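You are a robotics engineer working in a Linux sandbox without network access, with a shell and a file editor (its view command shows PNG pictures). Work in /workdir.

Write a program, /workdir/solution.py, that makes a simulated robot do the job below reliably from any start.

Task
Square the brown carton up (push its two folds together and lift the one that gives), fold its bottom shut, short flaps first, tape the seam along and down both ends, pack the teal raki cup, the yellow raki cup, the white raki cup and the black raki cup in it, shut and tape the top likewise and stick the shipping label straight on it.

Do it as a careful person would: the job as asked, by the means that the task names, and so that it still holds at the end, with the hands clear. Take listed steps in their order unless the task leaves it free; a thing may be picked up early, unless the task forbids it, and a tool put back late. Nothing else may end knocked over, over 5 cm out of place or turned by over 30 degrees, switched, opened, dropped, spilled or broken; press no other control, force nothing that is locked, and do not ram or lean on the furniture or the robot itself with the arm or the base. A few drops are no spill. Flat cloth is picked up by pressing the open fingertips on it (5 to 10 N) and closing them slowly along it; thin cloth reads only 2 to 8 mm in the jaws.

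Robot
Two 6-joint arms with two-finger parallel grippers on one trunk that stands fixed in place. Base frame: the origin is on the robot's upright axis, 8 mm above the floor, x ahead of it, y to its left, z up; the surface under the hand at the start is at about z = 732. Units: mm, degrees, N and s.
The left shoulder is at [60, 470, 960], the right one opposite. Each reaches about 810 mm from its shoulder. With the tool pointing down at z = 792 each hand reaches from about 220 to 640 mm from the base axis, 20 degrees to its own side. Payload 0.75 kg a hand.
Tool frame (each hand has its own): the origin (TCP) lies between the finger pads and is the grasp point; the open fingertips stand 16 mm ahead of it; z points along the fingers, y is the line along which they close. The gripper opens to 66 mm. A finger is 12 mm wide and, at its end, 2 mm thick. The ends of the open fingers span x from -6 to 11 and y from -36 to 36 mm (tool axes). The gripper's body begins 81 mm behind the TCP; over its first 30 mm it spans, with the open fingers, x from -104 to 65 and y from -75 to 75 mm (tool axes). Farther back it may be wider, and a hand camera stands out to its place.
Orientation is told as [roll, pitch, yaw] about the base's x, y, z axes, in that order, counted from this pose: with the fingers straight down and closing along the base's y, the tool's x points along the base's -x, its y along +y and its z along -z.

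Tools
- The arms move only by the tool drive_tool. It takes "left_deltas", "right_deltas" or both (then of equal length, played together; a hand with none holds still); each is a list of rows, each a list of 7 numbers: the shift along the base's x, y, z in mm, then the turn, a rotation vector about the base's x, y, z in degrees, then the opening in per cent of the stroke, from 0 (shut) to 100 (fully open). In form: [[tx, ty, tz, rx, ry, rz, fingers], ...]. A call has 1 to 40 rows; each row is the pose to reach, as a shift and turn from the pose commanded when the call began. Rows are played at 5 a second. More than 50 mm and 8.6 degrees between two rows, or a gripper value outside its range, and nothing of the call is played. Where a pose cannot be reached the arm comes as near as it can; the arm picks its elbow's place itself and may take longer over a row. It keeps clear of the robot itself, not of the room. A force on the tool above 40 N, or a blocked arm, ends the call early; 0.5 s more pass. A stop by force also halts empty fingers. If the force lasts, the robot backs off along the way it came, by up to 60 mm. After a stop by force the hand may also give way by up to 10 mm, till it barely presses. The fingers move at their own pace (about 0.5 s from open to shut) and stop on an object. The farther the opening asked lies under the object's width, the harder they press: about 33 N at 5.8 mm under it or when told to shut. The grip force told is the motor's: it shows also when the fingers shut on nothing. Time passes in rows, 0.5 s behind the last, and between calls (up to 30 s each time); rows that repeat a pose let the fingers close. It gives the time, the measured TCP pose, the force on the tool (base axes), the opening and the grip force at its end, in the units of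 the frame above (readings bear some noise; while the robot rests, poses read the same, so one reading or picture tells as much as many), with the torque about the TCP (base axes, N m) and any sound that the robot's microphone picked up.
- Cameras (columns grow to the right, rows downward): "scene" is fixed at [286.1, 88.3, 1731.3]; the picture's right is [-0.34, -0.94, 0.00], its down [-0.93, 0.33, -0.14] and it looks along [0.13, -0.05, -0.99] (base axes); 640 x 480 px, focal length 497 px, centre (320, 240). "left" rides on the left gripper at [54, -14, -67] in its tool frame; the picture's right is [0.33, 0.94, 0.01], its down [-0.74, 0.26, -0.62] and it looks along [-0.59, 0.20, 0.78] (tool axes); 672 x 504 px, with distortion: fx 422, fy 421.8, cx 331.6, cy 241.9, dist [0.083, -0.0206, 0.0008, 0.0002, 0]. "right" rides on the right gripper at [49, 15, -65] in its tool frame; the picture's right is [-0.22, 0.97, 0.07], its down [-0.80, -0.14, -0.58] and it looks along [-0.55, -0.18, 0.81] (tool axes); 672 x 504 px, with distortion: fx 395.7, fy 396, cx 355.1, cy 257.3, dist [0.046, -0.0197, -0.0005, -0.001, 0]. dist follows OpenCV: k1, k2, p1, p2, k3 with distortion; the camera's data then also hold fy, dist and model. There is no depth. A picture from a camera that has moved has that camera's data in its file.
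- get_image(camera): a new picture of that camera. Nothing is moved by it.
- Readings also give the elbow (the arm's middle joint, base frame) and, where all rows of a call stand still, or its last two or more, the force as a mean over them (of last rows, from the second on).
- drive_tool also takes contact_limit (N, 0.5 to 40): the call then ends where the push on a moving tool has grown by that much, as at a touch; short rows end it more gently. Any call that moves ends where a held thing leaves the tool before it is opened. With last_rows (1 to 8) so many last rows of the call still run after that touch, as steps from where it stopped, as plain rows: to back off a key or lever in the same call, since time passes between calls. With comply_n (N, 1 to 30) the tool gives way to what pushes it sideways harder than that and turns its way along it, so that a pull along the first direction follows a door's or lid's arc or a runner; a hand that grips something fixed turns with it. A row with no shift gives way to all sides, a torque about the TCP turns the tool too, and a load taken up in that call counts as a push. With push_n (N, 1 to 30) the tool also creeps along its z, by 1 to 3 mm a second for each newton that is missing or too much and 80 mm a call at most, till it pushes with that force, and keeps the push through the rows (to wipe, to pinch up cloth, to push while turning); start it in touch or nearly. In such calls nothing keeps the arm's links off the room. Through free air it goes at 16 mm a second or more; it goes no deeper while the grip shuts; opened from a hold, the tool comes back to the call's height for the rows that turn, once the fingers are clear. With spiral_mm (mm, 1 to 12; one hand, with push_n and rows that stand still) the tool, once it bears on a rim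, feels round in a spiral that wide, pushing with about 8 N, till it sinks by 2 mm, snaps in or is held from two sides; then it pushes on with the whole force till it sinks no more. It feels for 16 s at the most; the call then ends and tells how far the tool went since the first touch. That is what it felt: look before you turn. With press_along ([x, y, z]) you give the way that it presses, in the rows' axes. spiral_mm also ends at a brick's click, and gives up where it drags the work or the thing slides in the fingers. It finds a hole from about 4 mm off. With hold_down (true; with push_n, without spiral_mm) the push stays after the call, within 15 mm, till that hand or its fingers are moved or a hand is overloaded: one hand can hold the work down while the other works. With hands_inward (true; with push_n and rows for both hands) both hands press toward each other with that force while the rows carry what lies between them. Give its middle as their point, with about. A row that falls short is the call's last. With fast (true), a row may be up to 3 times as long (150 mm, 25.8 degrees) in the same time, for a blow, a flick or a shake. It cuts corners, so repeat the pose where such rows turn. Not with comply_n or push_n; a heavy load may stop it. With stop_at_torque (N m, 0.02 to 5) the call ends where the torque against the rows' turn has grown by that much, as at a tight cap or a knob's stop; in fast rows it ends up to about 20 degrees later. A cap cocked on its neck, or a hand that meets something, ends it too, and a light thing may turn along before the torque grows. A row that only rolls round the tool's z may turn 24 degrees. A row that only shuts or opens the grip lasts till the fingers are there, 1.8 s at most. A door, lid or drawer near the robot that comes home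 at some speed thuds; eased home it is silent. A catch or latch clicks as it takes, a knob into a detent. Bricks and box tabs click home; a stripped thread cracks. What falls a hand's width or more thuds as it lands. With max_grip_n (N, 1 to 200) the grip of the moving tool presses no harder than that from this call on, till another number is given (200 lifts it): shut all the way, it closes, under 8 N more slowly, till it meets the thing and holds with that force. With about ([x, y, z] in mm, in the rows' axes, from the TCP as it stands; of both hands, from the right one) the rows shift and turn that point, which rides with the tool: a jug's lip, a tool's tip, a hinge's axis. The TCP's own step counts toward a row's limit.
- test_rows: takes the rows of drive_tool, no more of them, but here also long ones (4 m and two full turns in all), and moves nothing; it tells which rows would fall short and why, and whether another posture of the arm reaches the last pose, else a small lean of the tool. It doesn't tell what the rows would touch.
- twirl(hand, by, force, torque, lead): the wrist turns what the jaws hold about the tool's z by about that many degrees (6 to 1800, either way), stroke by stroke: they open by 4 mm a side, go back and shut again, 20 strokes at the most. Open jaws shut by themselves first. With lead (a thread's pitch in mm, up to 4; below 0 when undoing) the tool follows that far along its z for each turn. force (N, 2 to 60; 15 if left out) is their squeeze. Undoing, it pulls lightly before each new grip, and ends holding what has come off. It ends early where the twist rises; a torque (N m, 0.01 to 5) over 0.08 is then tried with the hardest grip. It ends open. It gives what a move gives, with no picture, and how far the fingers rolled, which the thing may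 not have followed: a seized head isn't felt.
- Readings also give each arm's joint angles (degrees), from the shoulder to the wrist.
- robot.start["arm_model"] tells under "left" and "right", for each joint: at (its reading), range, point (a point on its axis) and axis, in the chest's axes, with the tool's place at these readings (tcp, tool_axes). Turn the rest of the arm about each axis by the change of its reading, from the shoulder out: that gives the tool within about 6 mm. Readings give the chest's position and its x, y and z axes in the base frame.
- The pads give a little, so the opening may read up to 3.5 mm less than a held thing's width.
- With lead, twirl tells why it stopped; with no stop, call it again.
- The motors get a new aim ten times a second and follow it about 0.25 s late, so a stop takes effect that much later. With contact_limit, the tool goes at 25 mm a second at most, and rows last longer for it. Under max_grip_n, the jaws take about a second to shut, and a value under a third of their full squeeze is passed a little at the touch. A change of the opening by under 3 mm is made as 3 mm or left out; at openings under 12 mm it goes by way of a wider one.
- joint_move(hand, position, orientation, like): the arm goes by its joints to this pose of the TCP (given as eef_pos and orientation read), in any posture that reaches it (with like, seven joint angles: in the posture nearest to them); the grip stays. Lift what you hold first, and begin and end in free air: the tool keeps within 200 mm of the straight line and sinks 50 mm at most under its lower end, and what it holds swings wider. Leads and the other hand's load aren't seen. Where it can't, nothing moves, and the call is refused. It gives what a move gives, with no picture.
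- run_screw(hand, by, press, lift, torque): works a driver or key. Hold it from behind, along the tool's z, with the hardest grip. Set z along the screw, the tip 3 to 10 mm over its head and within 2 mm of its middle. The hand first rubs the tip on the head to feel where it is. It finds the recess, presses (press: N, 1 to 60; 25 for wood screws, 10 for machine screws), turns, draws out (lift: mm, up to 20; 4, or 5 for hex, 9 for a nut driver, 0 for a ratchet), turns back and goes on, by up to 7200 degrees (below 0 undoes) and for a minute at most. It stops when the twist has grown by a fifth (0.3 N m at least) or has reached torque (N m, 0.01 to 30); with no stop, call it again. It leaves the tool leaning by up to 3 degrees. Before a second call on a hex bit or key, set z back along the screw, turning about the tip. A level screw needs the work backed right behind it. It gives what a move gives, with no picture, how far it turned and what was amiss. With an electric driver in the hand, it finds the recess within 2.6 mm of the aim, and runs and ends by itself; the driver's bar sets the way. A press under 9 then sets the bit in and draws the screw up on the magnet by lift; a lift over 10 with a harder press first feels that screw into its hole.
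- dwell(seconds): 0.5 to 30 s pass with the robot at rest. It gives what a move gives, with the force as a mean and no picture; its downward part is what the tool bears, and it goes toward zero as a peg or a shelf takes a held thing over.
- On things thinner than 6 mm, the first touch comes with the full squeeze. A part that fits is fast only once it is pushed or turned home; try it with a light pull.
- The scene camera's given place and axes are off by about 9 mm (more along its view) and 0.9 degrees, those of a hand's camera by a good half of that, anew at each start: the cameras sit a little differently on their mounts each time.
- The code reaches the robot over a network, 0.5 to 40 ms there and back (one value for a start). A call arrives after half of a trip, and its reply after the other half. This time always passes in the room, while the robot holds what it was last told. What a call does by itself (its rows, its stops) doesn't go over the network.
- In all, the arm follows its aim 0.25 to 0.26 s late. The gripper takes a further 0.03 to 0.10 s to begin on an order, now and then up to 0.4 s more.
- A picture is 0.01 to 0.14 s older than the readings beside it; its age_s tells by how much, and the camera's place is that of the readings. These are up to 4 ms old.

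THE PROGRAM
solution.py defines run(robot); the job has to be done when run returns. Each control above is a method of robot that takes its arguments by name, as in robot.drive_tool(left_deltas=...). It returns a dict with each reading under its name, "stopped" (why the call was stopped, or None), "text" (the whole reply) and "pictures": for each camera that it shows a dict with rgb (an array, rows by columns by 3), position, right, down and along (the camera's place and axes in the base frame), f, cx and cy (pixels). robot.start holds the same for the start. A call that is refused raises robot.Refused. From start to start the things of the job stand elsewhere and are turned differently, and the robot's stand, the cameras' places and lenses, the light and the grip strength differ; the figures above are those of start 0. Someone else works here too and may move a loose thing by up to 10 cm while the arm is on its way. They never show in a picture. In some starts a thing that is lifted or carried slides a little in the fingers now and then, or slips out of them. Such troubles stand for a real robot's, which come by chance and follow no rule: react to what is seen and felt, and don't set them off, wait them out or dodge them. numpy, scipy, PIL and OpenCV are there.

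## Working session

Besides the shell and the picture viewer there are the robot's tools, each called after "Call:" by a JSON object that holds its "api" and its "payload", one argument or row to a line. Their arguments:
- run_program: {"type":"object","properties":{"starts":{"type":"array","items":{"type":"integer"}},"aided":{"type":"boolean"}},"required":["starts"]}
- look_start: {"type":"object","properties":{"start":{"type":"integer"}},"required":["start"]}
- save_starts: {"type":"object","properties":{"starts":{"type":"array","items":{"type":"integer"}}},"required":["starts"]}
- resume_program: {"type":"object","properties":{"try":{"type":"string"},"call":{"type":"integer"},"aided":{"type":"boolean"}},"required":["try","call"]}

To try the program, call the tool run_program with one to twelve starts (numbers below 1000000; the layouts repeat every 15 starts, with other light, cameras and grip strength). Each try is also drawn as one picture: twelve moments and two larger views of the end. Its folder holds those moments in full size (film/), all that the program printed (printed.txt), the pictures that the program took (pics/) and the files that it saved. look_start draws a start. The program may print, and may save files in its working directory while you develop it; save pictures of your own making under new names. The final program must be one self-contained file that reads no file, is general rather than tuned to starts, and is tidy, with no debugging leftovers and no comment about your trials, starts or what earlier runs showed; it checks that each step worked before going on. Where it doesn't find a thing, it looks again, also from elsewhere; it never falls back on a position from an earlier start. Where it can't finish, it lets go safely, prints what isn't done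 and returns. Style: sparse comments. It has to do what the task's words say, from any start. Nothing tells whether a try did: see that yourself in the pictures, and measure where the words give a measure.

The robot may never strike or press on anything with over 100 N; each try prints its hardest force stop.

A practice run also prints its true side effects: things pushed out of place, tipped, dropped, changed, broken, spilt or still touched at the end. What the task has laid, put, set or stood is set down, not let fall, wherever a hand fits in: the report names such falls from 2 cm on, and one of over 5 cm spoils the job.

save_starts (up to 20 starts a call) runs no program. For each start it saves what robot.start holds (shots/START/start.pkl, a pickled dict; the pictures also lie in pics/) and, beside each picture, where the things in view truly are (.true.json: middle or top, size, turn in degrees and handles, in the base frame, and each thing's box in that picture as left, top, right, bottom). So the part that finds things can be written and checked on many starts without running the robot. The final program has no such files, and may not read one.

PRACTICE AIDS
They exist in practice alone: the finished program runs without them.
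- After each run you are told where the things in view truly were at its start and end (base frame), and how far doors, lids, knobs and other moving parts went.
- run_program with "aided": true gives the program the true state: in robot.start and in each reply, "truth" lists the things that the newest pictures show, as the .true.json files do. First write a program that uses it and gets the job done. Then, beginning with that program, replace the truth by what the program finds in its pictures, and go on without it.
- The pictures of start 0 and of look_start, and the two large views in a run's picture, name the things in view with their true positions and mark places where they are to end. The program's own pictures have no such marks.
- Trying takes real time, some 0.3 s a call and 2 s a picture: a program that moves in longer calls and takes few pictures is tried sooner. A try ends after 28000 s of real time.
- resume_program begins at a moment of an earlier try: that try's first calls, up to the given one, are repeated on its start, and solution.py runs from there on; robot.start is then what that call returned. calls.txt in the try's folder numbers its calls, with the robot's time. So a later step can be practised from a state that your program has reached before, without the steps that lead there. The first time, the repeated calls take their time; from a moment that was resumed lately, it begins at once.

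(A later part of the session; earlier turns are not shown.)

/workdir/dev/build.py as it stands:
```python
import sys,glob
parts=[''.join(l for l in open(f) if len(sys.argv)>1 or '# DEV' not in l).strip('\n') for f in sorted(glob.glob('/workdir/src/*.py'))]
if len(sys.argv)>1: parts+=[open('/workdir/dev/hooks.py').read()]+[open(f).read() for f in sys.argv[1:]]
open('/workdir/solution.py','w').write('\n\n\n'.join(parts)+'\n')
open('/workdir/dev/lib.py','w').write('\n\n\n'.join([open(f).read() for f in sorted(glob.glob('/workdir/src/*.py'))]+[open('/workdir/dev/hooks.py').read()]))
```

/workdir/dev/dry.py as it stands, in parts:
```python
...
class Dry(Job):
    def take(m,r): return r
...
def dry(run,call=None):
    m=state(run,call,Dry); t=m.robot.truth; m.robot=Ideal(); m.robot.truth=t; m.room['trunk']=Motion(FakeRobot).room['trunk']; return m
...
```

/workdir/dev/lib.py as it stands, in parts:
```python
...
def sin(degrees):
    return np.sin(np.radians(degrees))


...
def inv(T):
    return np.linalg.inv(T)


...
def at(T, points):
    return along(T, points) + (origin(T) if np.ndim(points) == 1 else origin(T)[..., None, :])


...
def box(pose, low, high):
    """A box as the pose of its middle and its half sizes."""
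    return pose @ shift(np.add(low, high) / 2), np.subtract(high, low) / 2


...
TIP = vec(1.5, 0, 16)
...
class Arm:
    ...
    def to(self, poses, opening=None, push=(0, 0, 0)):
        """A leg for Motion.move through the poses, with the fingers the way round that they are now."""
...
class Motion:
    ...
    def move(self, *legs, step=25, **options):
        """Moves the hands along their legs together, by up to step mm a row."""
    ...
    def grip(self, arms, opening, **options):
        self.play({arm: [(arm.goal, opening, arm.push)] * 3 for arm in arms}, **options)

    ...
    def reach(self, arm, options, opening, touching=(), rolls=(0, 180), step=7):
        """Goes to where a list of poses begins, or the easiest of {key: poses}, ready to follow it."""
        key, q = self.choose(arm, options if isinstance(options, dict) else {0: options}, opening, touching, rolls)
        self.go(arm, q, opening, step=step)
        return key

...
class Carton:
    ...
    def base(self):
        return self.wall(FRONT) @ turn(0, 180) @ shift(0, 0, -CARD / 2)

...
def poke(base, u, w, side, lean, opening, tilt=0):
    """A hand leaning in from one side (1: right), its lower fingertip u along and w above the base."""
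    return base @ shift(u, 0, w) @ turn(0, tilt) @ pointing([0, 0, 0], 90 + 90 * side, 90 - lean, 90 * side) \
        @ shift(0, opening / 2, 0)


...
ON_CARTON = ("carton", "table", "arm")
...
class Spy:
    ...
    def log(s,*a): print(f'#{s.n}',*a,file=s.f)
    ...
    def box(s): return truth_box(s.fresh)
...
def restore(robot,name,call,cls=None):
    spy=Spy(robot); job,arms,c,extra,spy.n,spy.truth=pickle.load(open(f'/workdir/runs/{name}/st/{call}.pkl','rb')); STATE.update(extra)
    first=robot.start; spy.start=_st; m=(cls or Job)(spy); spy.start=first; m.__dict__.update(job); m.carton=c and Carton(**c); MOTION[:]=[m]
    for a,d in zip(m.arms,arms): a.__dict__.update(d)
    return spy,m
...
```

Call:
{"api": "run_program", "payload": {
  "starts": [1,2,6],
  "aided": true
}}

```text
start 1: the program ran to its end; ended at 471 s after 217 calls; force stops 0; side effects: none; picture: runs/066_start1/film.png
truly, at the start (base frame, mm): teal raki cup middle [432.0, -163.0, 759.0], turned 63.0 degrees; brown carton inside top [460.0, 289.0, 808.0], turned -108.0 degrees; yellow raki cup middle [378.0, 8.0, 759.0], turned -8.0 degrees; white raki cup middle [311.0, -171.0, 759.0], turned 150.0 degrees; black raki cup middle [465.0, -69.0, 759.0], turned 8.0 degrees; shipping label middle [581.0, -146.0, 809.0], turned -113.0 degrees; label feeder middle [605.0, -157.0, 772.0], turned -113.0 degrees; brown carton back bottom flap middle [378.0, 168.0, 745.0], turned to 0.0 degrees (shut 90.0, open 0.0); brown carton right bottom flap middle [374.0, 143.0, 738.0], turned to -0.0 degrees (shut 90.0, open 0.0); brown carton right wall middle [448.0, 119.0, 738.0], turned to 2.0 degrees (shut 90.0, open 0.0); brown carton right top flap middle [522.0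, 96.0, 738.0], turned to -0.0 degrees (shut 90.0, open 0.0); brown carton back wall middle [456.0, 143.0, 745.0], turned to 178.0 degrees (shut 90.0, open 0.0); brown carton back top flap middle [533.0, 119.0, 745.0], turned to 0.0 degrees (shut 90.0, open 0.0); brown carton front bottom flap middle [421.0, 301.0, 736.0], turned to 0.0 degrees (shut 90.0, open 0.0); brown carton left bottom flap middle [432.0, 324.0, 742.0], turned to 0.0 degrees (shut 90.0, open 0.0); brown carton left wall middle [506.0, 301.0, 742.0], turned to 2.0 degrees (shut 90.0, open 0.0)
truly, at the end (base frame, mm): brown carton middle [310.0, 104.0, 851.0], turned -100.0 degrees; teal raki cup middle [432.0, -163.0, 759.0], turned 63.0 degrees; brown carton inside top [380.0, 92.0, 890.0], turned -100.0 degrees; yellow raki cup middle [376.0, -241.0, 759.0], turned -29.0 degrees; white raki cup middle [311.0, -171.0, 759.0], turned 150.0 degrees; black raki cup middle [478.0, -247.0, 759.0], turned -6.0 degrees; shipping label middle [581.0, -146.0, 809.0], turned -113.0 degrees; brown carton right bottom flap middle [361.0, -14.0, 928.0], turned to 0.0 degrees (shut 90.0, open 0.0); brown carton left bottom flap middle [395.0, 176.0, 928.0], turned to 0.4 degrees (shut 90.0, open 0.0); brown carton front bottom flap middle [310.0, 104.0, 932.0], turned to 0.8 degrees (shut 90.0, open 0.0); brown carton right wall middle [361.0, -14.0, 851.0], turned to 81.1 degrees (shut 90.0, open 0.0); brown carton back bottom flap middle [446.0, 59.0, 932.0], turned to 0.0 degrees (shut 90.0, open 0.0); brown carton left wall middle [395.0, 177.0, 851.0], turned to 81.1 degrees (shut 90.0, open 0.0); brown carton back wall middle [446.0, 59.0, 851.0], turned to 98.9 degrees (shut 90.0, open 0.0); brown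 carton right top flap middle [361.0, -14.0, 773.0], turned to -0.0 degrees (shut 90.0, open 0.0); brown carton left top flap middle [395.0, 177.0, 773.0], turned to -0.0 degrees (shut 90.0, open 0.0)
truly, parts that move: brown carton back bottom flap turns from 90 (shut) to 0 (open) degrees: 0 at the start, -9.5 to 5 on the way, 0 at the end; brown carton right bottom flap turns from 90 (shut) to 0 (open) degrees: -0 at the start, -0 to -0 on the way, 0 at the end; brown carton right wall turns from 90 (shut) to 0 (open) degrees: 2 at the start, 2 to 135 on the way, 81.1 at the end; brown carton right top flap turns from 90 (shut) to 0 (open) degrees: -0 at the start, -0.1 to -0 on the way, -0 at the end; brown carton back wall turns from 90 (shut) to 0 (open) degrees: 178 at the start, 45 to 178 on the way, 98.9 at the end; brown carton back top flap turns from 90 (shut) to 0 (open) degrees: 0 at the start, 0 to 0.6 on the way, 0.4 at the end; brown carton front bottom flap turns from 90 (shut) to 0 (open) degrees: 0 at the start, 0 to 0.8 on the way, 0.8 at the end; brown carton left bottom flap turns from 90 (shut) to 0 (open) degrees: 0 at the start, 0 to 0.5 on the way, 0.4 at the end

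start 2: the program ran to its end; ended at 548 s after 248 calls; force stops 0; side effects: none; picture: runs/066_start2/film.png
truly, at the start (base frame, mm): teal raki cup middle [293.0, -21.0, 759.0], turned 92.0 degrees; brown carton inside top [313.0, 206.0, 807.0], turned -17.0 degrees; yellow raki cup middle [289.0, 56.0, 759.0], turned -7.0 degrees; white raki cup middle [538.0, -15.0, 759.0], turned -163.0 degrees; black raki cup middle [279.0, -201.0, 759.0], turned -142.0 degrees; shipping label middle [467.0, -158.0, 809.0], turned -69.0 degrees; brown carton left bottom flap middle [278.0, 177.0, 742.0], turned to 0.0 degrees (shut 90.0, open 0.0); blue t-shirt middle [401.0, -504.0, 760.0], its own corners (two of the hem, then the upper outer ends) [[345.0, -524.0, 739.0], [373.0, -479.0, 735.0], [408.0, -538.0, 735.0], [408.0, -359.0, 741.0]], the middle of its top edge [443.0, -469.0, 735.0], 20% lying open; brown carton front bottom flap middle [301.0, 166.0, 735.0], turned to -0.0 degrees (shut 90.0, open 0.0); brown carton left wall middle [301.0, 252.0, 742.0], turned to 2.0 degrees (shut 90.0, open 0.0); folded orange t-shirt middle [318.0, -895.0, 765.0], turned -92.0 degrees; brown carton back bottom flap middle [435.0, 126.0, 744.0], turned to 0.0 degrees (shut 90.0, open 0.0); brown carton back wall middle [459.0, 204.0, 744.0], turned to 178.0 degrees (shut 90.0, open 0.0); brown carton left top flap middle [323.0, 326.0, 742.0], turned to 0.0 degrees (shut 90.0, open 0.0); folded orange t-shirt middle [327.0, -891.0, 744.0], turned -95.0 degrees; brown carton front top flap middle [348.0, 322.0, 735.0], turned to -0.0 degrees (shut 90.0, open 0.0)
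truly, at the end (base frame, mm): brown carton middle [319.0, 97.0, 850.0], turned -100.0 degrees; teal raki cup middle [365.0, -192.0, 759.0], turned 52.0 degrees; brown carton inside top [389.0, 84.0, 890.0], turned -100.0 degrees; yellow raki cup middle [323.0, -278.0, 759.0], turned -53.0 degrees; white raki cup middle [606.0, -255.0, 759.0], turned -169.0 degrees; black raki cup middle [279.0, -201.0, 759.0], turned -142.0 degrees; shipping label middle [467.0, -158.0, 809.0], turned -69.0 degrees; brown carton right bottom flap middle [371.0, -18.0, 928.0], turned to -0.0 degrees (shut 90.0, open 0.0); brown carton left bottom flap middle [405.0, 173.0, 928.0], turned to 0.0 degrees (shut 90.0, open 0.0); brown carton front bottom flap middle [319.0, 97.0, 931.0], turned to 0.5 degrees (shut 90.0, open 0.0); brown carton right wall middle [371.0, -18.0, 850.0], turned to 83.9 degrees (shut 90.0, open 0.0); brown carton left wall middle [405.0, 173.0, 850.0], turned to 83.9 degrees (shut 90.0, open 0.0); brown carton back bottom flap middle [457.0, 58.0, 931.0], turned to 0.2 degrees (shut 90.0, open 0.0); brown carton back wall middle [457.0, 58.0, 850.0], turned to 96.1 degrees (shut 90.0, open 0.0); brown carton right top flap middle [371.0, -18.0, 773.0], turned to 0.0 degrees (shut 90.0, open 0.0); brown carton left top flap middle [405.0, 172.0, 773.0], turned to 0.3 degrees (shut 90.0, open 0.0)
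truly, parts that move: brown carton left bottom flap turns from 90 (shut) to 0 (open) degrees: 0 at the start, 0 to 0 on the way, 0 at the end; brown carton front bottom flap turns from 90 (shut) to 0 (open) degrees: -0 at the start, -0 to 0.5 on the way, 0.5 at the end; brown carton left wall turns from 90 (shut) to 0 (open) degrees: 2 at the start, 2 to 135 on the way, 83.9 at the end; brown carton back bottom flap turns from 90 (shut) to 0 (open) degrees: 0 at the start, -13 to 0.6 on the way, 0.2 at the end; brown carton back wall turns from 90 (shut) to 0 (open) degrees: 178 at the start, 45 to 178 on the way, 96.1 at the end; brown carton left top flap turns from 90 (shut) to 0 (open) degrees: 0 at the start, 0 to 0.5 on the way, 0.3 at the end; brown carton front top flap turns from 90 (shut) to 0 (open) degrees: -0 at the start, -0 to -0 on the way, 0 at the end; brown carton back top flap turns from 90 (shut) to 0 (open) degrees: 0 at the start, 0 to 0 on the way, 0 at the end

start 6: the program ran to its end; ended at 404 s after 195 calls; force stops 0; side effects: pk carton is still touched; pk carton right is still touched; pk carton left is still touched; picture: runs/066_start6/film.png
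truly, at the start (base frame, mm): brown carton middle [390.0, 214.0, 749.0], turned -59.0 degrees; teal raki cup middle [431.0, -74.0, 773.0], turned -154.0 degrees; brown carton inside top [356.0, 194.0, 821.0], turned -59.0 degrees; yellow raki cup middle [589.0, -26.0, 773.0], turned -177.0 degrees; white raki cup middle [358.0, -27.0, 773.0], turned 64.0 degrees; black raki cup middle [519.0, -14.0, 773.0], turned 145.0 degrees; shipping label middle [560.0, -167.0, 823.0], turned -120.0 degrees; brown carton left wall middle [377.0, 236.0, 756.0], turned to 2.0 degrees (shut 90.0, open 0.0); brown carton left bottom flap middle [311.0, 195.0, 756.0], turned to 0.0 degrees (shut 90.0, open 0.0); brown carton front bottom flap middle [320.0, 172.0, 749.0], turned to -0.0 degrees (shut 90.0, open 0.0); brown carton left top flap middle [443.0, 276.0, 756.0], turned to 0.0 degrees (shut 90.0, open 0.0); brown carton front top flap middle [459.0, 257.0, 749.0], turned to -0.0 degrees (shut 90.0, open 0.0); brown carton back wall middle [463.0, 95.0, 758.0], turned to 178.0 degrees (shut 90.0, open 0.0); brown carton back bottom flap middle [394.0, 53.0, 758.0], turned to 0.0 degrees (shut 90.0, open 0.0); brown carton back top flap middle [532.0, 137.0, 758.0], turned to 0.0 degrees (shut 90.0, open 0.0); label feeder middle [583.0, -180.0, 785.0], turned -120.0 degrees
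truly, at the end (base frame, mm): brown carton middle [457.0, 163.0, 784.0], turned -114.0 degrees; teal raki cup middle [426.0, -202.0, 773.0], turned -158.0 degrees; brown carton inside top [432.0, 203.0, 851.0], turned -114.0 degrees; yellow raki cup middle [503.0, -275.0, 773.0], turned 150.0 degrees; black raki cup middle [425.0, -278.0, 773.0], turned 85.0 degrees; shipping label middle [560.0, -167.0, 823.0], turned -120.0 degrees; brown carton right wall middle [395.0, 24.0, 848.0], turned to 2.1 degrees (shut 90.0, open 0.0); brown carton left wall middle [468.0, 186.0, 781.0], turned to 2.1 degrees (shut 90.0, open 0.0); brown carton back wall middle [405.0, 47.0, 844.0], turned to 177.9 degrees (shut 90.0, open 0.0); brown carton right top flap middle [465.0, -8.0, 848.0], turned to -0.0 degrees (shut 90.0, open 0.0); brown carton left top flap middle [539.0, 154.0, 781.0], turned to 0.3 degrees (shut 90.0, open 0.0); brown carton right bottom flap middle [324.0, 56.0, 848.0], turned to -0.0 degrees (shut 90.0, open 0.0); brown carton left bottom flap middle [397.0, 218.0, 781.0], turned to 0.0 degrees (shut 90.0, open 0.0); brown carton back top flap middle [480.0, 14.0, 844.0], turned to 0.0 degrees (shut 90.0, open 0.0); brown carton back bottom flap middle [331.0, 81.0, 844.0], turned to 0.5 degrees (shut 90.0, open 0.0); brown carton front top flap middle [532.0, 129.0, 784.0], turned to -0.0 degrees (shut 90.0, open 0.0)
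truly, parts that move: brown carton left wall turns from 90 (shut) to 0 (open) degrees: 2 at the start, 2 to 2.1 on the way, 2.1 at the end; brown carton left bottom flap turns from 90 (shut) to 0 (open) degrees: 0 at the start, 0 to 0 on the way, 0 at the end; brown carton front bottom flap turns from 90 (shut) to 0 (open) degrees: -0 at the start, -0 to -0 on the way, 0 at the end; brown carton left top flap turns from 90 (shut) to 0 (open) degrees: 0 at the start, 0 to 0.5 on the way, 0.3 at the end; brown carton front top flap turns from 90 (shut) to 0 (open) degrees: -0 at the start, -0.1 to -0 on the way, -0 at the end; brown carton back wall turns from 90 (shut) to 0 (open) degrees: 178 at the start, 177.9 to 178 on the way, 177.9 at the end; brown carton back bottom flap turns from 90 (shut) to 0 (open) degrees: 0 at the start, 0 to 0.6 on the way, 0.5 at the end; brown carton back top flap turns from 90 (shut) to 0 (open) degrees: 0 at the start, 0 to 0 on the way, 0 at the end
```

```bash
cd /workdir && cat > dev/o.sh <<'E'
#!/bin/bash
# usage: o.sh run_glob [from-section] : compact log
for d in /workdir/runs/$1; do echo "--- $(basename $d)"; sed -n "/===== ${2:-}/,\$p" $d/out.txt | sed -E 's/ +/ /g; s/\[ /[/g; s/ \]/]/g; s/ (bot LRFB|top)( (-?[01]|\?)){4}//g; s/np.float64//g'; grep -A30 Traceback $d/printed.txt | tail -6; done
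E
chmod +x dev/o.sh; dev/o.sh '066_start[16]' room | cut -c1-190; dev/o.sh '066_start2' room | grep -E "spot|gun|drag|carton|felt" | cut -c1-190
```

```text
--- 066_start1
#113 ===== room t 226.2
#113 squaring [501.3 280.2 -107.5] -7.959029287522895 ((6.253587530595462), array([470., 220., -123.]))
#117 spot black 1 [470 -67 733][0 0 0] 0.47 [1.9 -1.9 0.4 0.]
#119 cup black right 15 0 3.8
#128 spot yellow 1 [382 12 733][0 0 0] 0.44 [0.5 0.9 0.4 0.]
#130 cup yellow right 15 20 4.9
#136 drag [501.3 280.2 -107.5] [470. 220. -123.] [-60. -80. 9. 200. 80. 9.] 7 7
#141 dragged wall 2 2 178 [470 217 734][0 0 -123] L e[0 1 0] F[0 3 7] w0 R e[2 2 5] F[4 3 5] w0
#150 carton [435 161 739][90 0 -122] 2.0 [0. 0. 0. 0.] 0.98 off[0. -0.4 -0.1 0. -0.2 0.4] true 2 [-0. 0. 0. 0.4]
#150 ===== square t 323.2
#155 trim -0.7886027804001969
#156 trim -0.6984996635164862
#157 trim -0.5151227077744807
#158 trim 0.7926656480229894
#161 trim -2.990611341554313
#162 trim -2.336290961492864
#163 trim 2.8381895065513163
#164 trim -0.47657996131442815
#164 felt -2.025516127695141 -1.8551621440253712
#165 push 2.0 0 [-97.6 1.3 2.1] [235.5 -1.4 6.1] wall 2 2 178 [469 216 734][0 0 -123] L e[2 1 1] F[3 0 -2] w0 R e[-2 0 -1] F[-2 -3 0] w66
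#166 push 2.0 3 [-94.7 1.3 2.8] [235.9 -1.5 6.1] wall 2 2 178 [469 215 735][0 0 -123] L e[0 -2 2] F[5 2 -1] w0 R e[-2 0 -1] F[-3 -4 1] w66
#167 push 2.0 6 [-93.6 1.4 3.5] [236.7 -2.4 5.6] wall 2 2 178 [468 214 735][0 0 -123] L e[0 -3 3] F[3 8 0] w0 R e[-3 0 -2] F[-6 -7 0] w66
#168 push 3 9 [-91.9 2.2 3.6] [238.3 -0.9 6.2] wall 2 2 178 [468 212 735][0 0 -123] L e[0 -5 3] F[7 9 0] w0 R e[-3 -2 -4] F[-5 -9 -2] w66
#169 push 5 12 [-91.6 3.7 4.] [238.4 -1.9 9.2] wall 2 2 178 [469 212 736][0 0 -123] L e[1 -6 3] F[8 14 1] w0 R e[-4 -2 -6] F[-7 -11 -2] w66
#170 push 7 13 [-89.2 4.1 4.1] [240.5 -2.5 12.4] wall 2 2 178 [468 209 738][0 -1 -123] L e[0 -8 3] F[10 15 0] w0 R e[-5 -3 -8] F[-8 -13 -2] w66
#171 push 14 10 [-89.3 4.5 5.5] [239.9 -2. 26.] wall 2 2 178 [468 209 742][0 -3 -123] L e[0 -8 5] F[6 13 -2] w0 R e[-6 -6 -11] F[-8 -13 -1] w66
#172 push 22 8 [-93.6 4.3 5.5] [234.2 -1.7 45.3] wall 2 2 178 [470 213 748][0 -6 -123] L e[2 -5 5] F[6 12 -2] w0 R e[-6 -6 -10] F[-8 -13 0] w66
#173 push 30 6 [-83.8 1.3 2.7] [240.4 -0.8 67.9] wall 2 2 178 [464 206 752][0 -11 -123] L e[5 6 2] F[8 10 0] w0 R e[-3 -3 -5] F[-2 -3 0] w66
#174 push 42 4 [-66.1 0.9 2.8] [252.2 -0.7 92.4] wall 2 2 178 [455 192 759][0 -15 -123] L e[11 16 2] F[8 10 -1] w0 R e[-2 -2 -4] F[-2 -4 1] w66
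#175 push 56 3 [-13.1 2.6 1.4] [257.7 -1.1 119.] wall 55 55 125 [425 145 735][0 0 -123] L e[3 -1 1] F[3 4 0] w0 R e[-1 0 1] F[0 0 1] w66
#176 push 72 3 [23.4 1.2 1.1] [263.7 -1.3 135.3] wall 70 70 110 [405 114 735][0 0 -123] L e[3 3 0] F[6 3 -2] w0 R e[-2 -1 0] F[0 -2 1] w66
#179 upright wall 100 100 80 [403 113 745][0 6 -122] L e[4 6 0] F[7 5 -2] w0 R e[-1 -1 4] F[-4 -8 9] w66
#182 cycle wall 100 100 80 [396 102 734][0 0 -121] L e[0 1 0] F[-5 0 0] w0 R e[2 0 2] F[2 3 3] w66
#184 cycle wall 100 100 80 [396 102 734][0 0 -121] L e[0 1 0] F[-4 -1 -1] w0 R e[3 0 2] F[2 3 4] w66
#186 cycle wall 101 101 79 [396 101 734][0 0 -121] L e[1 1 0] F[-4 0 -1] w0 R e[3 0 2] F[2 3 3] w66
#188 cycle wall 100 100 80 [396 101 734][0 0 -121] L e[1 1 0] F[-4 0 -1] w0 R e[3 -1 3] F[2 2 4] w66
#196 carton [400 105 807][90 0 -120] 89.19865987208556 [0. 0. 0. 0.] 0.96 off[0.5 -0.4 -0.2 -0. -0. 0.9] true 90 [0. 0. 0. 0.4]
#196 ===== stand t 422.5
#199 lip wall 84 84 96 bot LRFB 0 0 1 2 [402 97 734][0 0 -123] L e[0 -4 3] F[-1 1 6] w18
#201 raise wall 84 84 960 [397 104 743][-6 0 -123] L e[0 0 1] F[0 0 -1] w9
#202 raise wall 84 84 96 bot LRFB 0 0 1 -9 [384 107 766][-18 0 -120] L e[2 1 1] F[1 -1 -2] w4
#203 raise wall 84 84 96 bot LRFB 0 0 1 -3 [362 109 795][-32 0 -115] L e[1 1 -1] F[1 1 -2] w3
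#204 raise wall 84 84 96 bot LRFB 0 0 1 -3 [357 102 811][-42 -1 -112] L e[1 1 -2] F[-1 1 -1] w3
#205 raise wall 83 83 97 bot LRFB 0 0 1 -6 [354 99 823][-51 0 -110] L e[0 0 1] F[-2 0 1] w3
#206 raise wall 82 82 98 bot LRFB 0 0 1 -5 [359 95 829][-61 0 -108] L e[4 -3 11] F[-1 0 6] w4
#207 raise wall 82 82 98 bot LRFB 0 0 1 2 [372 91 838][-70 0 -108] L e[11 -4 31] F[2 -2 14] w8
#217 carton [376 75 849][0 0 -109] 95.34085090007858 [6.9 9.5 -3.4 4.3] 0.87 off[-5.2 -10.4 -0.1 0. 0. -9.] true 81 [0.8 0. 0. 0.4]
#217 END t 470.8 cpu 35
--- 066_start6
#111 ===== room t 225.2
#111 squaring [387.4 212.8 -58.6] -7.87462502083271 ((5.6250703955103525), array([455., 180., -116.]))
#114 spot teal 1 [427 -73 745][0 0 0] 0.38 [-1.4 2.2 0.8 0.]
#116 cup teal right 15 0 5.1
#125 spot white 1 [352 -29 745][0 0 0] 0.36 [-3.4 -0.5 0.8 0.]
#127 cup white right 15 0 5.1
#137 spot yellow 1 [591 -28 745][0 0 0] 0.41 [4.3 -0.4 0.8 0.]
#139 cup yellow right 35 40 8.3
#149 spot black 1 [516 -15 745][0 0 0] 0.36 [-0.2 0.7 0.8 0.]
#151 cup black right 25 60 6.4
#157 drag [387.4 212.8 -58.6] [455. 180. -116.] [-60. 80. 9. 200. -80. 9.] 12 12
#162 dragged wall 2 2 178 [458 174 751][0 2 -115] L e[0 -1 4] F[-2 2 5] w0 R e[-6 3 1] F[-1 -6 7] w0
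#171 carton [426 110 751][90 0 -115] 2.0 [0. 0. 0. 0.] 0.99 off[0.5 0.9 -0. -0. 0. -0.1] true 2 [0. -0. 0.5 0.]
#171 ===== square t 367.1
#176 trim -0.6202626217977922
#177 trim -0.41122950507894984
#180 trim -0.5020675388685731
#181 trim -1.3151400213043871
#182 trim 0.39536748597254245
#182 felt -1.395917147676414 -2.3068994216869214
#183 push 2.0 0 [-96.9 1.8 3.3] [235.8 0.6 4.6] wall ? 2 178 [458 174 748][0 0 -115] L e[2 0 2] F[3 0 -1] w0 R e[0 -1 -2] F[-2 -4 0] w66
#184 push 2.0 3 [-94.6 1.4 2.9] [235.2 -0. 5.] wall ? 2 178 [458 174 748][0 0 -115] L e[1 -2 1] F[4 3 0] w0 R e[0 0 -2] F[-3 -5 1] w66
#185 push 2.0 6 [-93.2 1.2 4.5] [236.4 -0.2 4.] wall ? 2 178 [457 173 749][0 0 -115] L e[0 -3 3] F[6 8 0] w0 R e[-1 -1 -3] F[-5 -8 2] w66
#186 push 3 9 [-92.8 0.4 3.6] [236.5 0.1 7.1] wall ? 2 178 [456 173 749][0 0 -115] L e[-1 -3 2] F[8 12 -1] w0 R e[-1 -1 -2] F[-3 -9 -2] w66
#187 push 5 12 [-90.9 0.5 3.4] [238.6 -0.5 9.8] wall ? 2 178 [455 171 749][0 -1 -115] L e[-2 -5 2] F[6 14 0] w0 R e[-2 -3 -5] F[-5 -13 -1] w66
#188 push 7 13 [-89.4 1. 3.2] [240.1 -1.3 13.2] wall ? 2 178 [455 169 750][0 -1 -115] L e[-2 -7 2] F[10 17 0] w0 R e[-3 -4 -6] F[-5 -14 -2] w66
#189 push 14 10 [-89.4 0.8 3.5] [239.2 -0.5 27.8] wall ? 2 178 [455 170 755][0 -4 -115] L e[-2 -7 2] F[9 13 0] w0 R e[-4 -6 -9] F[-6 -15 -2] w66
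#190 push 22 8 [-93.9 0.9 3.4] [232.7 0.2 46.8] wall ? 2 178 [457 174 760][0 -7 -115] L e[0 -2 2] F[7 11 0] w0 R e[-3 -6 -8] F[-6 -14 0] w66
#191 push 30 6 [-91.2 2.2 2.7] [232. 0.6 67.7] wall ? 2 178 [457 171 766][0 -11 -115] L e[5 5 1] F[6 10 -1] w0 R e[-1 -3 -4] F[-2 -5 1] w66
#192 push 42 4 [-84.6 3.3 2.6] [233.2 2.3 92.1] wall ? 2 178 [456 166 773][0 -15 -115] L e[10 15 1] F[8 9 0] w0 R e[1 -4 -4] F[-2 -4 1] w66
#193 push 56 3 [-78.5 4.3 2.5] [231.2 3.3 116.2] wall ? 2 178 [455 162 780][0 -19 -115] L e[17 29 1] F[2 13 2] w0 R e[0 -7 -2] F[-3 -7 3] w66
#194 >> stopped in row 7 (left hand): the arm was blocked (hand on something outside); the commanded pose is now the measured one
#194 FAILED stopped in row 7 (left hand): the arm was blocked (hand on something outside); the commanded pose is now the measured one ['square1420', 'push1412', 'move422', 'play408']
#195 END t 404.2 cpu 34
#115 spot teal 1 [290 -21 732][0 0 0] 0.41 [1.5 2.6 -0.2 0.]
#126 spot white 1 [536 -16 732][0 0 0] 0.36 [2.4 1.1 -0.2 0.]
#137 spot yellow 1 [286 57 732][0 0 0] 0.41 [1. 3. -0.2 0.]
#149 spot gun 1 [364 507 761][0 0 -43] 0.24 [4.1 0.2 -0.2 0.1]
#151 gun 57 21.7
#156 drag [321.1 242.4 -16.9] [395. 200. -116.] [0. 80. 9. 200. -80. 9.] 15 23
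#161 dragged wall ? 2 178 [339 223 734][0 0 -76] L e[3 1 1] F[-2 3 7] w0 R e[-2 4 4] F[3 2 5] w0
#170 carton [352 151 738][90 0 -76] 2.0 [0. 0. 0. 0.] 0.99 off[0.9 -1.4 0. -0. 0. 0.2] true 2 [0. 0. 0.5 0.]
#170 drag [335. 219.1 -75.7] [395. 200. -116.] [-60. 0. 9. 200. 0. 9.] 9 9
#175 dragged wall ? 2 178 [399 201 735][0 0 -116] L e[2 4 1] F[-3 1 4] w0 R e[-4 4 3] F[1 -1 5] w0
#183 carton [366 136 738][90 0 -116] 2.0 [0. 0. 0. 0.] 0.99 off[0.9 -0.1 0. -0. 0. 0.2] true 2 [0. 0. 0.4 0.]
#193 felt -2.554551985171315 -2.618998630138549
#226 carton [365 122 805][90 0 -114] 90.75571314231208 [0. 0. 0. 0.] 0.97 off[1.1 -0.2 0.2 0.1 0.1 -0.3] true 91 [0. -0. 0.5 0.]
#248 carton [386 74 848][0 0 -100] 83.07836697553968 [3.3 4.2 2.3 6.2] 0.9 off[2.1 -1.5 0.1 -0. -0. -0.1] true 84 [0.5 -0. 0.2 0.]
```

```bash
cd /workdir
cat > exp/x.py <<'E'
def run(robot):
    spy,m=restore(robot,'066_start6',171); L,R=m.arms; base=m.carton.base
    def P(u,w,side,lean,g): return poke(base,u,w,side,lean,-g-4)
    lf=lambda gap=0,up=0,lean=45,g=0:P(-95-gap,(g+4)*sin(lean)+up,-1,lean,g)
    rf=lambda gap=0,up=0,lean=45,g=8:P(235+gap,(g+4)*sin(lean)+up,1,lean,g)
    m.reach(L,[lf(10,50),lf()],0,ON_CARTON); m.reach(R,[rf(10,50),rf()],20,ON_CARTON); u=base[:3,0]
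    for g,lean in((11,45),(5,45),(8,45),(8,38)):
        m.move(L.to(lf(10,10)),R.to(rf(10,15),20),step=10); m.grip([R],g); g=R.width
        m.move(L.to(lf(8,-2),push=-2*Z),R.to(rf(8,-2,lean,g),push=-2*Z),step=2)
        for f in(2,5,7,9,11,13,15):
            m.move(L.to(lf(0,-2),push=f*u-2*Z),R.to(rf(0,-2 if f<6 else 6,lean,g),push=-f*u-2*Z*(f<6)),step=2); m.take(spy.dwell(seconds=.5))
            a,b=at(inv(base)@L.pose,TIP),at(inv(base)@R.pose,TIP)
            spy.log(f'g{g} {lean} f{f} wall',spy.box()[1],a,b,'w',R.width,'F',(L.force@u).round(),(R.force@u).round())
            if spy.box()[1]>4: break
        m.move(L.to(lf(0,-2)),R.to(rf(0,0,lean,g)),step=2); m.move(L.to(lf(10,0)),R.to(rf(10,0,lean,g)),step=2); spy.log('rest',spy.box()[1])
        if spy.box()[1]>3: break
E
python3 dev/build.py exp/x.py
```

```text
(no output)
```

Call:
{"api": "resume_program", "payload": {
  "try": "066_start6",
  "call": 171,
  "aided": true
}}

```text
start 6: the program crashed; ended at 393 s after 18 calls; force stops 0; side effects: pk carton is still touched; pk carton back is still touched; pk cup white is still touched; picture: runs/067_start6/film.png
truly, at the start (base frame, mm): brown carton middle [390.0, 214.0, 749.0], turned -59.0 degrees; teal raki cup middle [431.0, -74.0, 773.0], turned -154.0 degrees; brown carton inside top [356.0, 194.0, 821.0], turned -59.0 degrees; yellow raki cup middle [589.0, -26.0, 773.0], turned -177.0 degrees; white raki cup middle [358.0, -27.0, 773.0], turned 64.0 degrees; black raki cup middle [519.0, -14.0, 773.0], turned 145.0 degrees; shipping label middle [560.0, -167.0, 823.0], turned -120.0 degrees; brown carton left wall middle [377.0, 236.0, 756.0], turned to 2.0 degrees (shut 90.0, open 0.0); brown carton left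 bottom flap middle [311.0, 195.0, 756.0], turned to 0.0 degrees (shut 90.0, open 0.0); brown carton front bottom flap middle [320.0, 172.0, 749.0], turned to -0.0 degrees (shut 90.0, open 0.0); brown carton left top flap middle [443.0, 276.0, 756.0], turned to 0.0 degrees (shut 90.0, open 0.0); brown carton front top flap middle [459.0, 257.0, 749.0], turned to -0.0 degrees (shut 90.0, open 0.0); brown carton back wall middle [463.0, 95.0, 758.0], turned to 178.0 degrees (shut 90.0, open 0.0); brown carton back bottom flap middle [394.0, 53.0, 758.0], turned to 0.0 degrees (shut 90.0, open 0.0); brown carton back top flap middle [532.0, 137.0, 758.0], turned to 0.0 degrees (shut 90.0, open 0.0); label feeder middle [583.0, -180.0, 785.0], turned -120.0 degrees
truly, at the end (base frame, mm): brown carton middle [454.0, 168.0, 749.0], turned -116.0 degrees; teal raki cup middle [426.0, -202.0, 773.0], turned -158.0 degrees; brown carton inside top [419.0, 185.0, 821.0], turned -116.0 degrees; yellow raki cup middle [503.0, -275.0, 773.0], turned 150.0 degrees; white raki cup middle [331.0, -192.0, 771.0], turned 44.0 degrees; black raki cup middle [425.0, -278.0, 773.0], turned 85.0 degrees; shipping label middle [560.0, -167.0, 823.0], turned -120.0 degrees; brown carton left wall middle [465.0, 190.0, 756.0], turned to 2.1 degrees (shut 90.0, open 0.0); brown carton right wall middle [383.0, 19.0, 752.0], turned to 2.1 degrees (shut 90.0, open 0.0); brown carton back wall middle [394.0, 42.0, 758.0], turned to 177.9 degrees (shut 90.0, open 0.0); brown carton left top flap middle [535.0, 157.0, 755.0], turned to 0.4 degrees (shut 90.0, open 0.0); brown carton left bottom flap middle [395.0, 224.0, 756.0], turned to 0.0 degrees (shut 90.0, open 0.0); brown carton right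 bottom flap middle [313.0, 52.0, 752.0], turned to -0.0 degrees (shut 90.0, open 0.0); brown carton front top flap middle [528.0, 133.0, 749.0], turned to 0.0 degrees (shut 90.0, open 0.0); brown carton front bottom flap middle [381.0, 203.0, 749.0], turned to 0.0 degrees (shut 90.0, open 0.0); brown carton back top flap middle [467.0, 6.0, 758.0], turned to 0.0 degrees (shut 90.0, open 0.0)
truly, parts that move: brown carton left wall turns from 90 (shut) to 0 (open) degrees: 2 at the start, 2 to 2.1 on the way, 2.1 at the end; brown carton left bottom flap turns from 90 (shut) to 0 (open) degrees: 0 at the start, 0 to 0 on the way, 0 at the end; brown carton front bottom flap turns from 90 (shut) to 0 (open) degrees: -0 at the start, -0 to -0 on the way, 0 at the end; brown carton left top flap turns from 90 (shut) to 0 (open) degrees: 0 at the start, 0 to 0.5 on the way, 0.4 at the end; brown carton front top flap turns from 90 (shut) to 0 (open) degrees: -0 at the start, -0.1 to -0 on the way, 0 at the end; brown carton back wall turns from 90 (shut) to 0 (open) degrees: 178 at the start, 177.9 to 178 on the way, 177.9 at the end; brown carton back bottom flap turns from 90 (shut) to 0 (open) degrees: 0 at the start, 0 to 0.6 on the way, 0.5 at the end; brown carton back top flap turns from 90 (shut) to 0 (open) degrees: 0 at the start, 0 to 0 on the way, 0 at the end
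Traceback (most recent call last):
  File "solution.py", line 1574, in run
    m.move(L.to(lf(0,-2),push=f*u-2*Z),R.to(rf(0,-2 if f<6 else 6,lean,g),push=-f*u-2*Z*(f<6)),step=2); m.take(spy.dwell(seconds=.5))
    ~~~~~~^^^^^^^^^^^^^^^^^^^^^^^^^^^^^^^^^^^^^^^^^^^^^^^^^^^^^^^^^^^^^^^^^^^^^^^^^^^^^^^^^^^^^^^^^^^^
  File "solution.py", line 422, in move
    self.play(paths, **options)
    ~~~~~~~~~^^^^^^^^^^^^^^^^^^
  File "solution.py", line 408, in play
    raise Failed(reply["stopped"] or "a hand fell short")
<run_path>.Failed: stopped in row 1 (left hand): the arm was blocked; the commanded pose is now the measured one
```

```bash
cd /workdir && cat runs/067*/out.txt | sed -E 's/ +/ /g'; tail -3 runs/067*/printed.txt
```

```text
#178 g10.6 45 f2 wall 2.0 [-92.2 -0.1 0.3] [243.3 0.4 4.5] w 9.9 F -4.0 20.0
#180 g10.6 45 f5 wall 2.0 [-92.1 0.1 0.7] [243.2 0.5 4.4] w 9.6 F -9.0 20.0
#182 g10.6 45 f7 wall 2.0 [-91.5 0.3 0.6] [243.6 -0.2 5.7] w 9.6 F -11.0 7.0
#184 g10.6 45 f9 wall 2.0 [-90.1 0.1 0.6] [244.9 0.1 4.5] w 9.3 F -12.0 10.0
#186 g10.6 45 f11 wall 2.0 [-89.8 0.2 0.4] [245.3 -1.5 4.8] w 9.3 F -15.0 11.0
#188 g10.6 45 f13 wall 2.0 [-88.4 0.2 0.6] [246. -1.3 4.7] w 9.0 F -18.0 14.0
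#189 >> stopped in row 1 (left hand): the arm was blocked; the commanded pose is now the measured one
  File "solution.py", line 408, in play
    raise Failed(reply["stopped"] or "a hand fell short")
<run_path>.Failed: stopped in row 1 (left hand): the arm was blocked; the commanded pose is now the measured one
```

```bash
cd /workdir && ls && wc -l src/*
```

```text
dev
exp
old
pics
runs
shots
solution.py
src
start0
view
  146 src/10_geometry.py
  141 src/20_arm.py
  215 src/25_motion.py
   55 src/30_camera.py
   88 src/35_calibration.py
   50 src/40_carton.py
   97 src/45_vision.py
  143 src/50_things.py
   93 src/60_holds.py
  127 src/70_bench.py
  276 src/80_job.py
 1431 total
```

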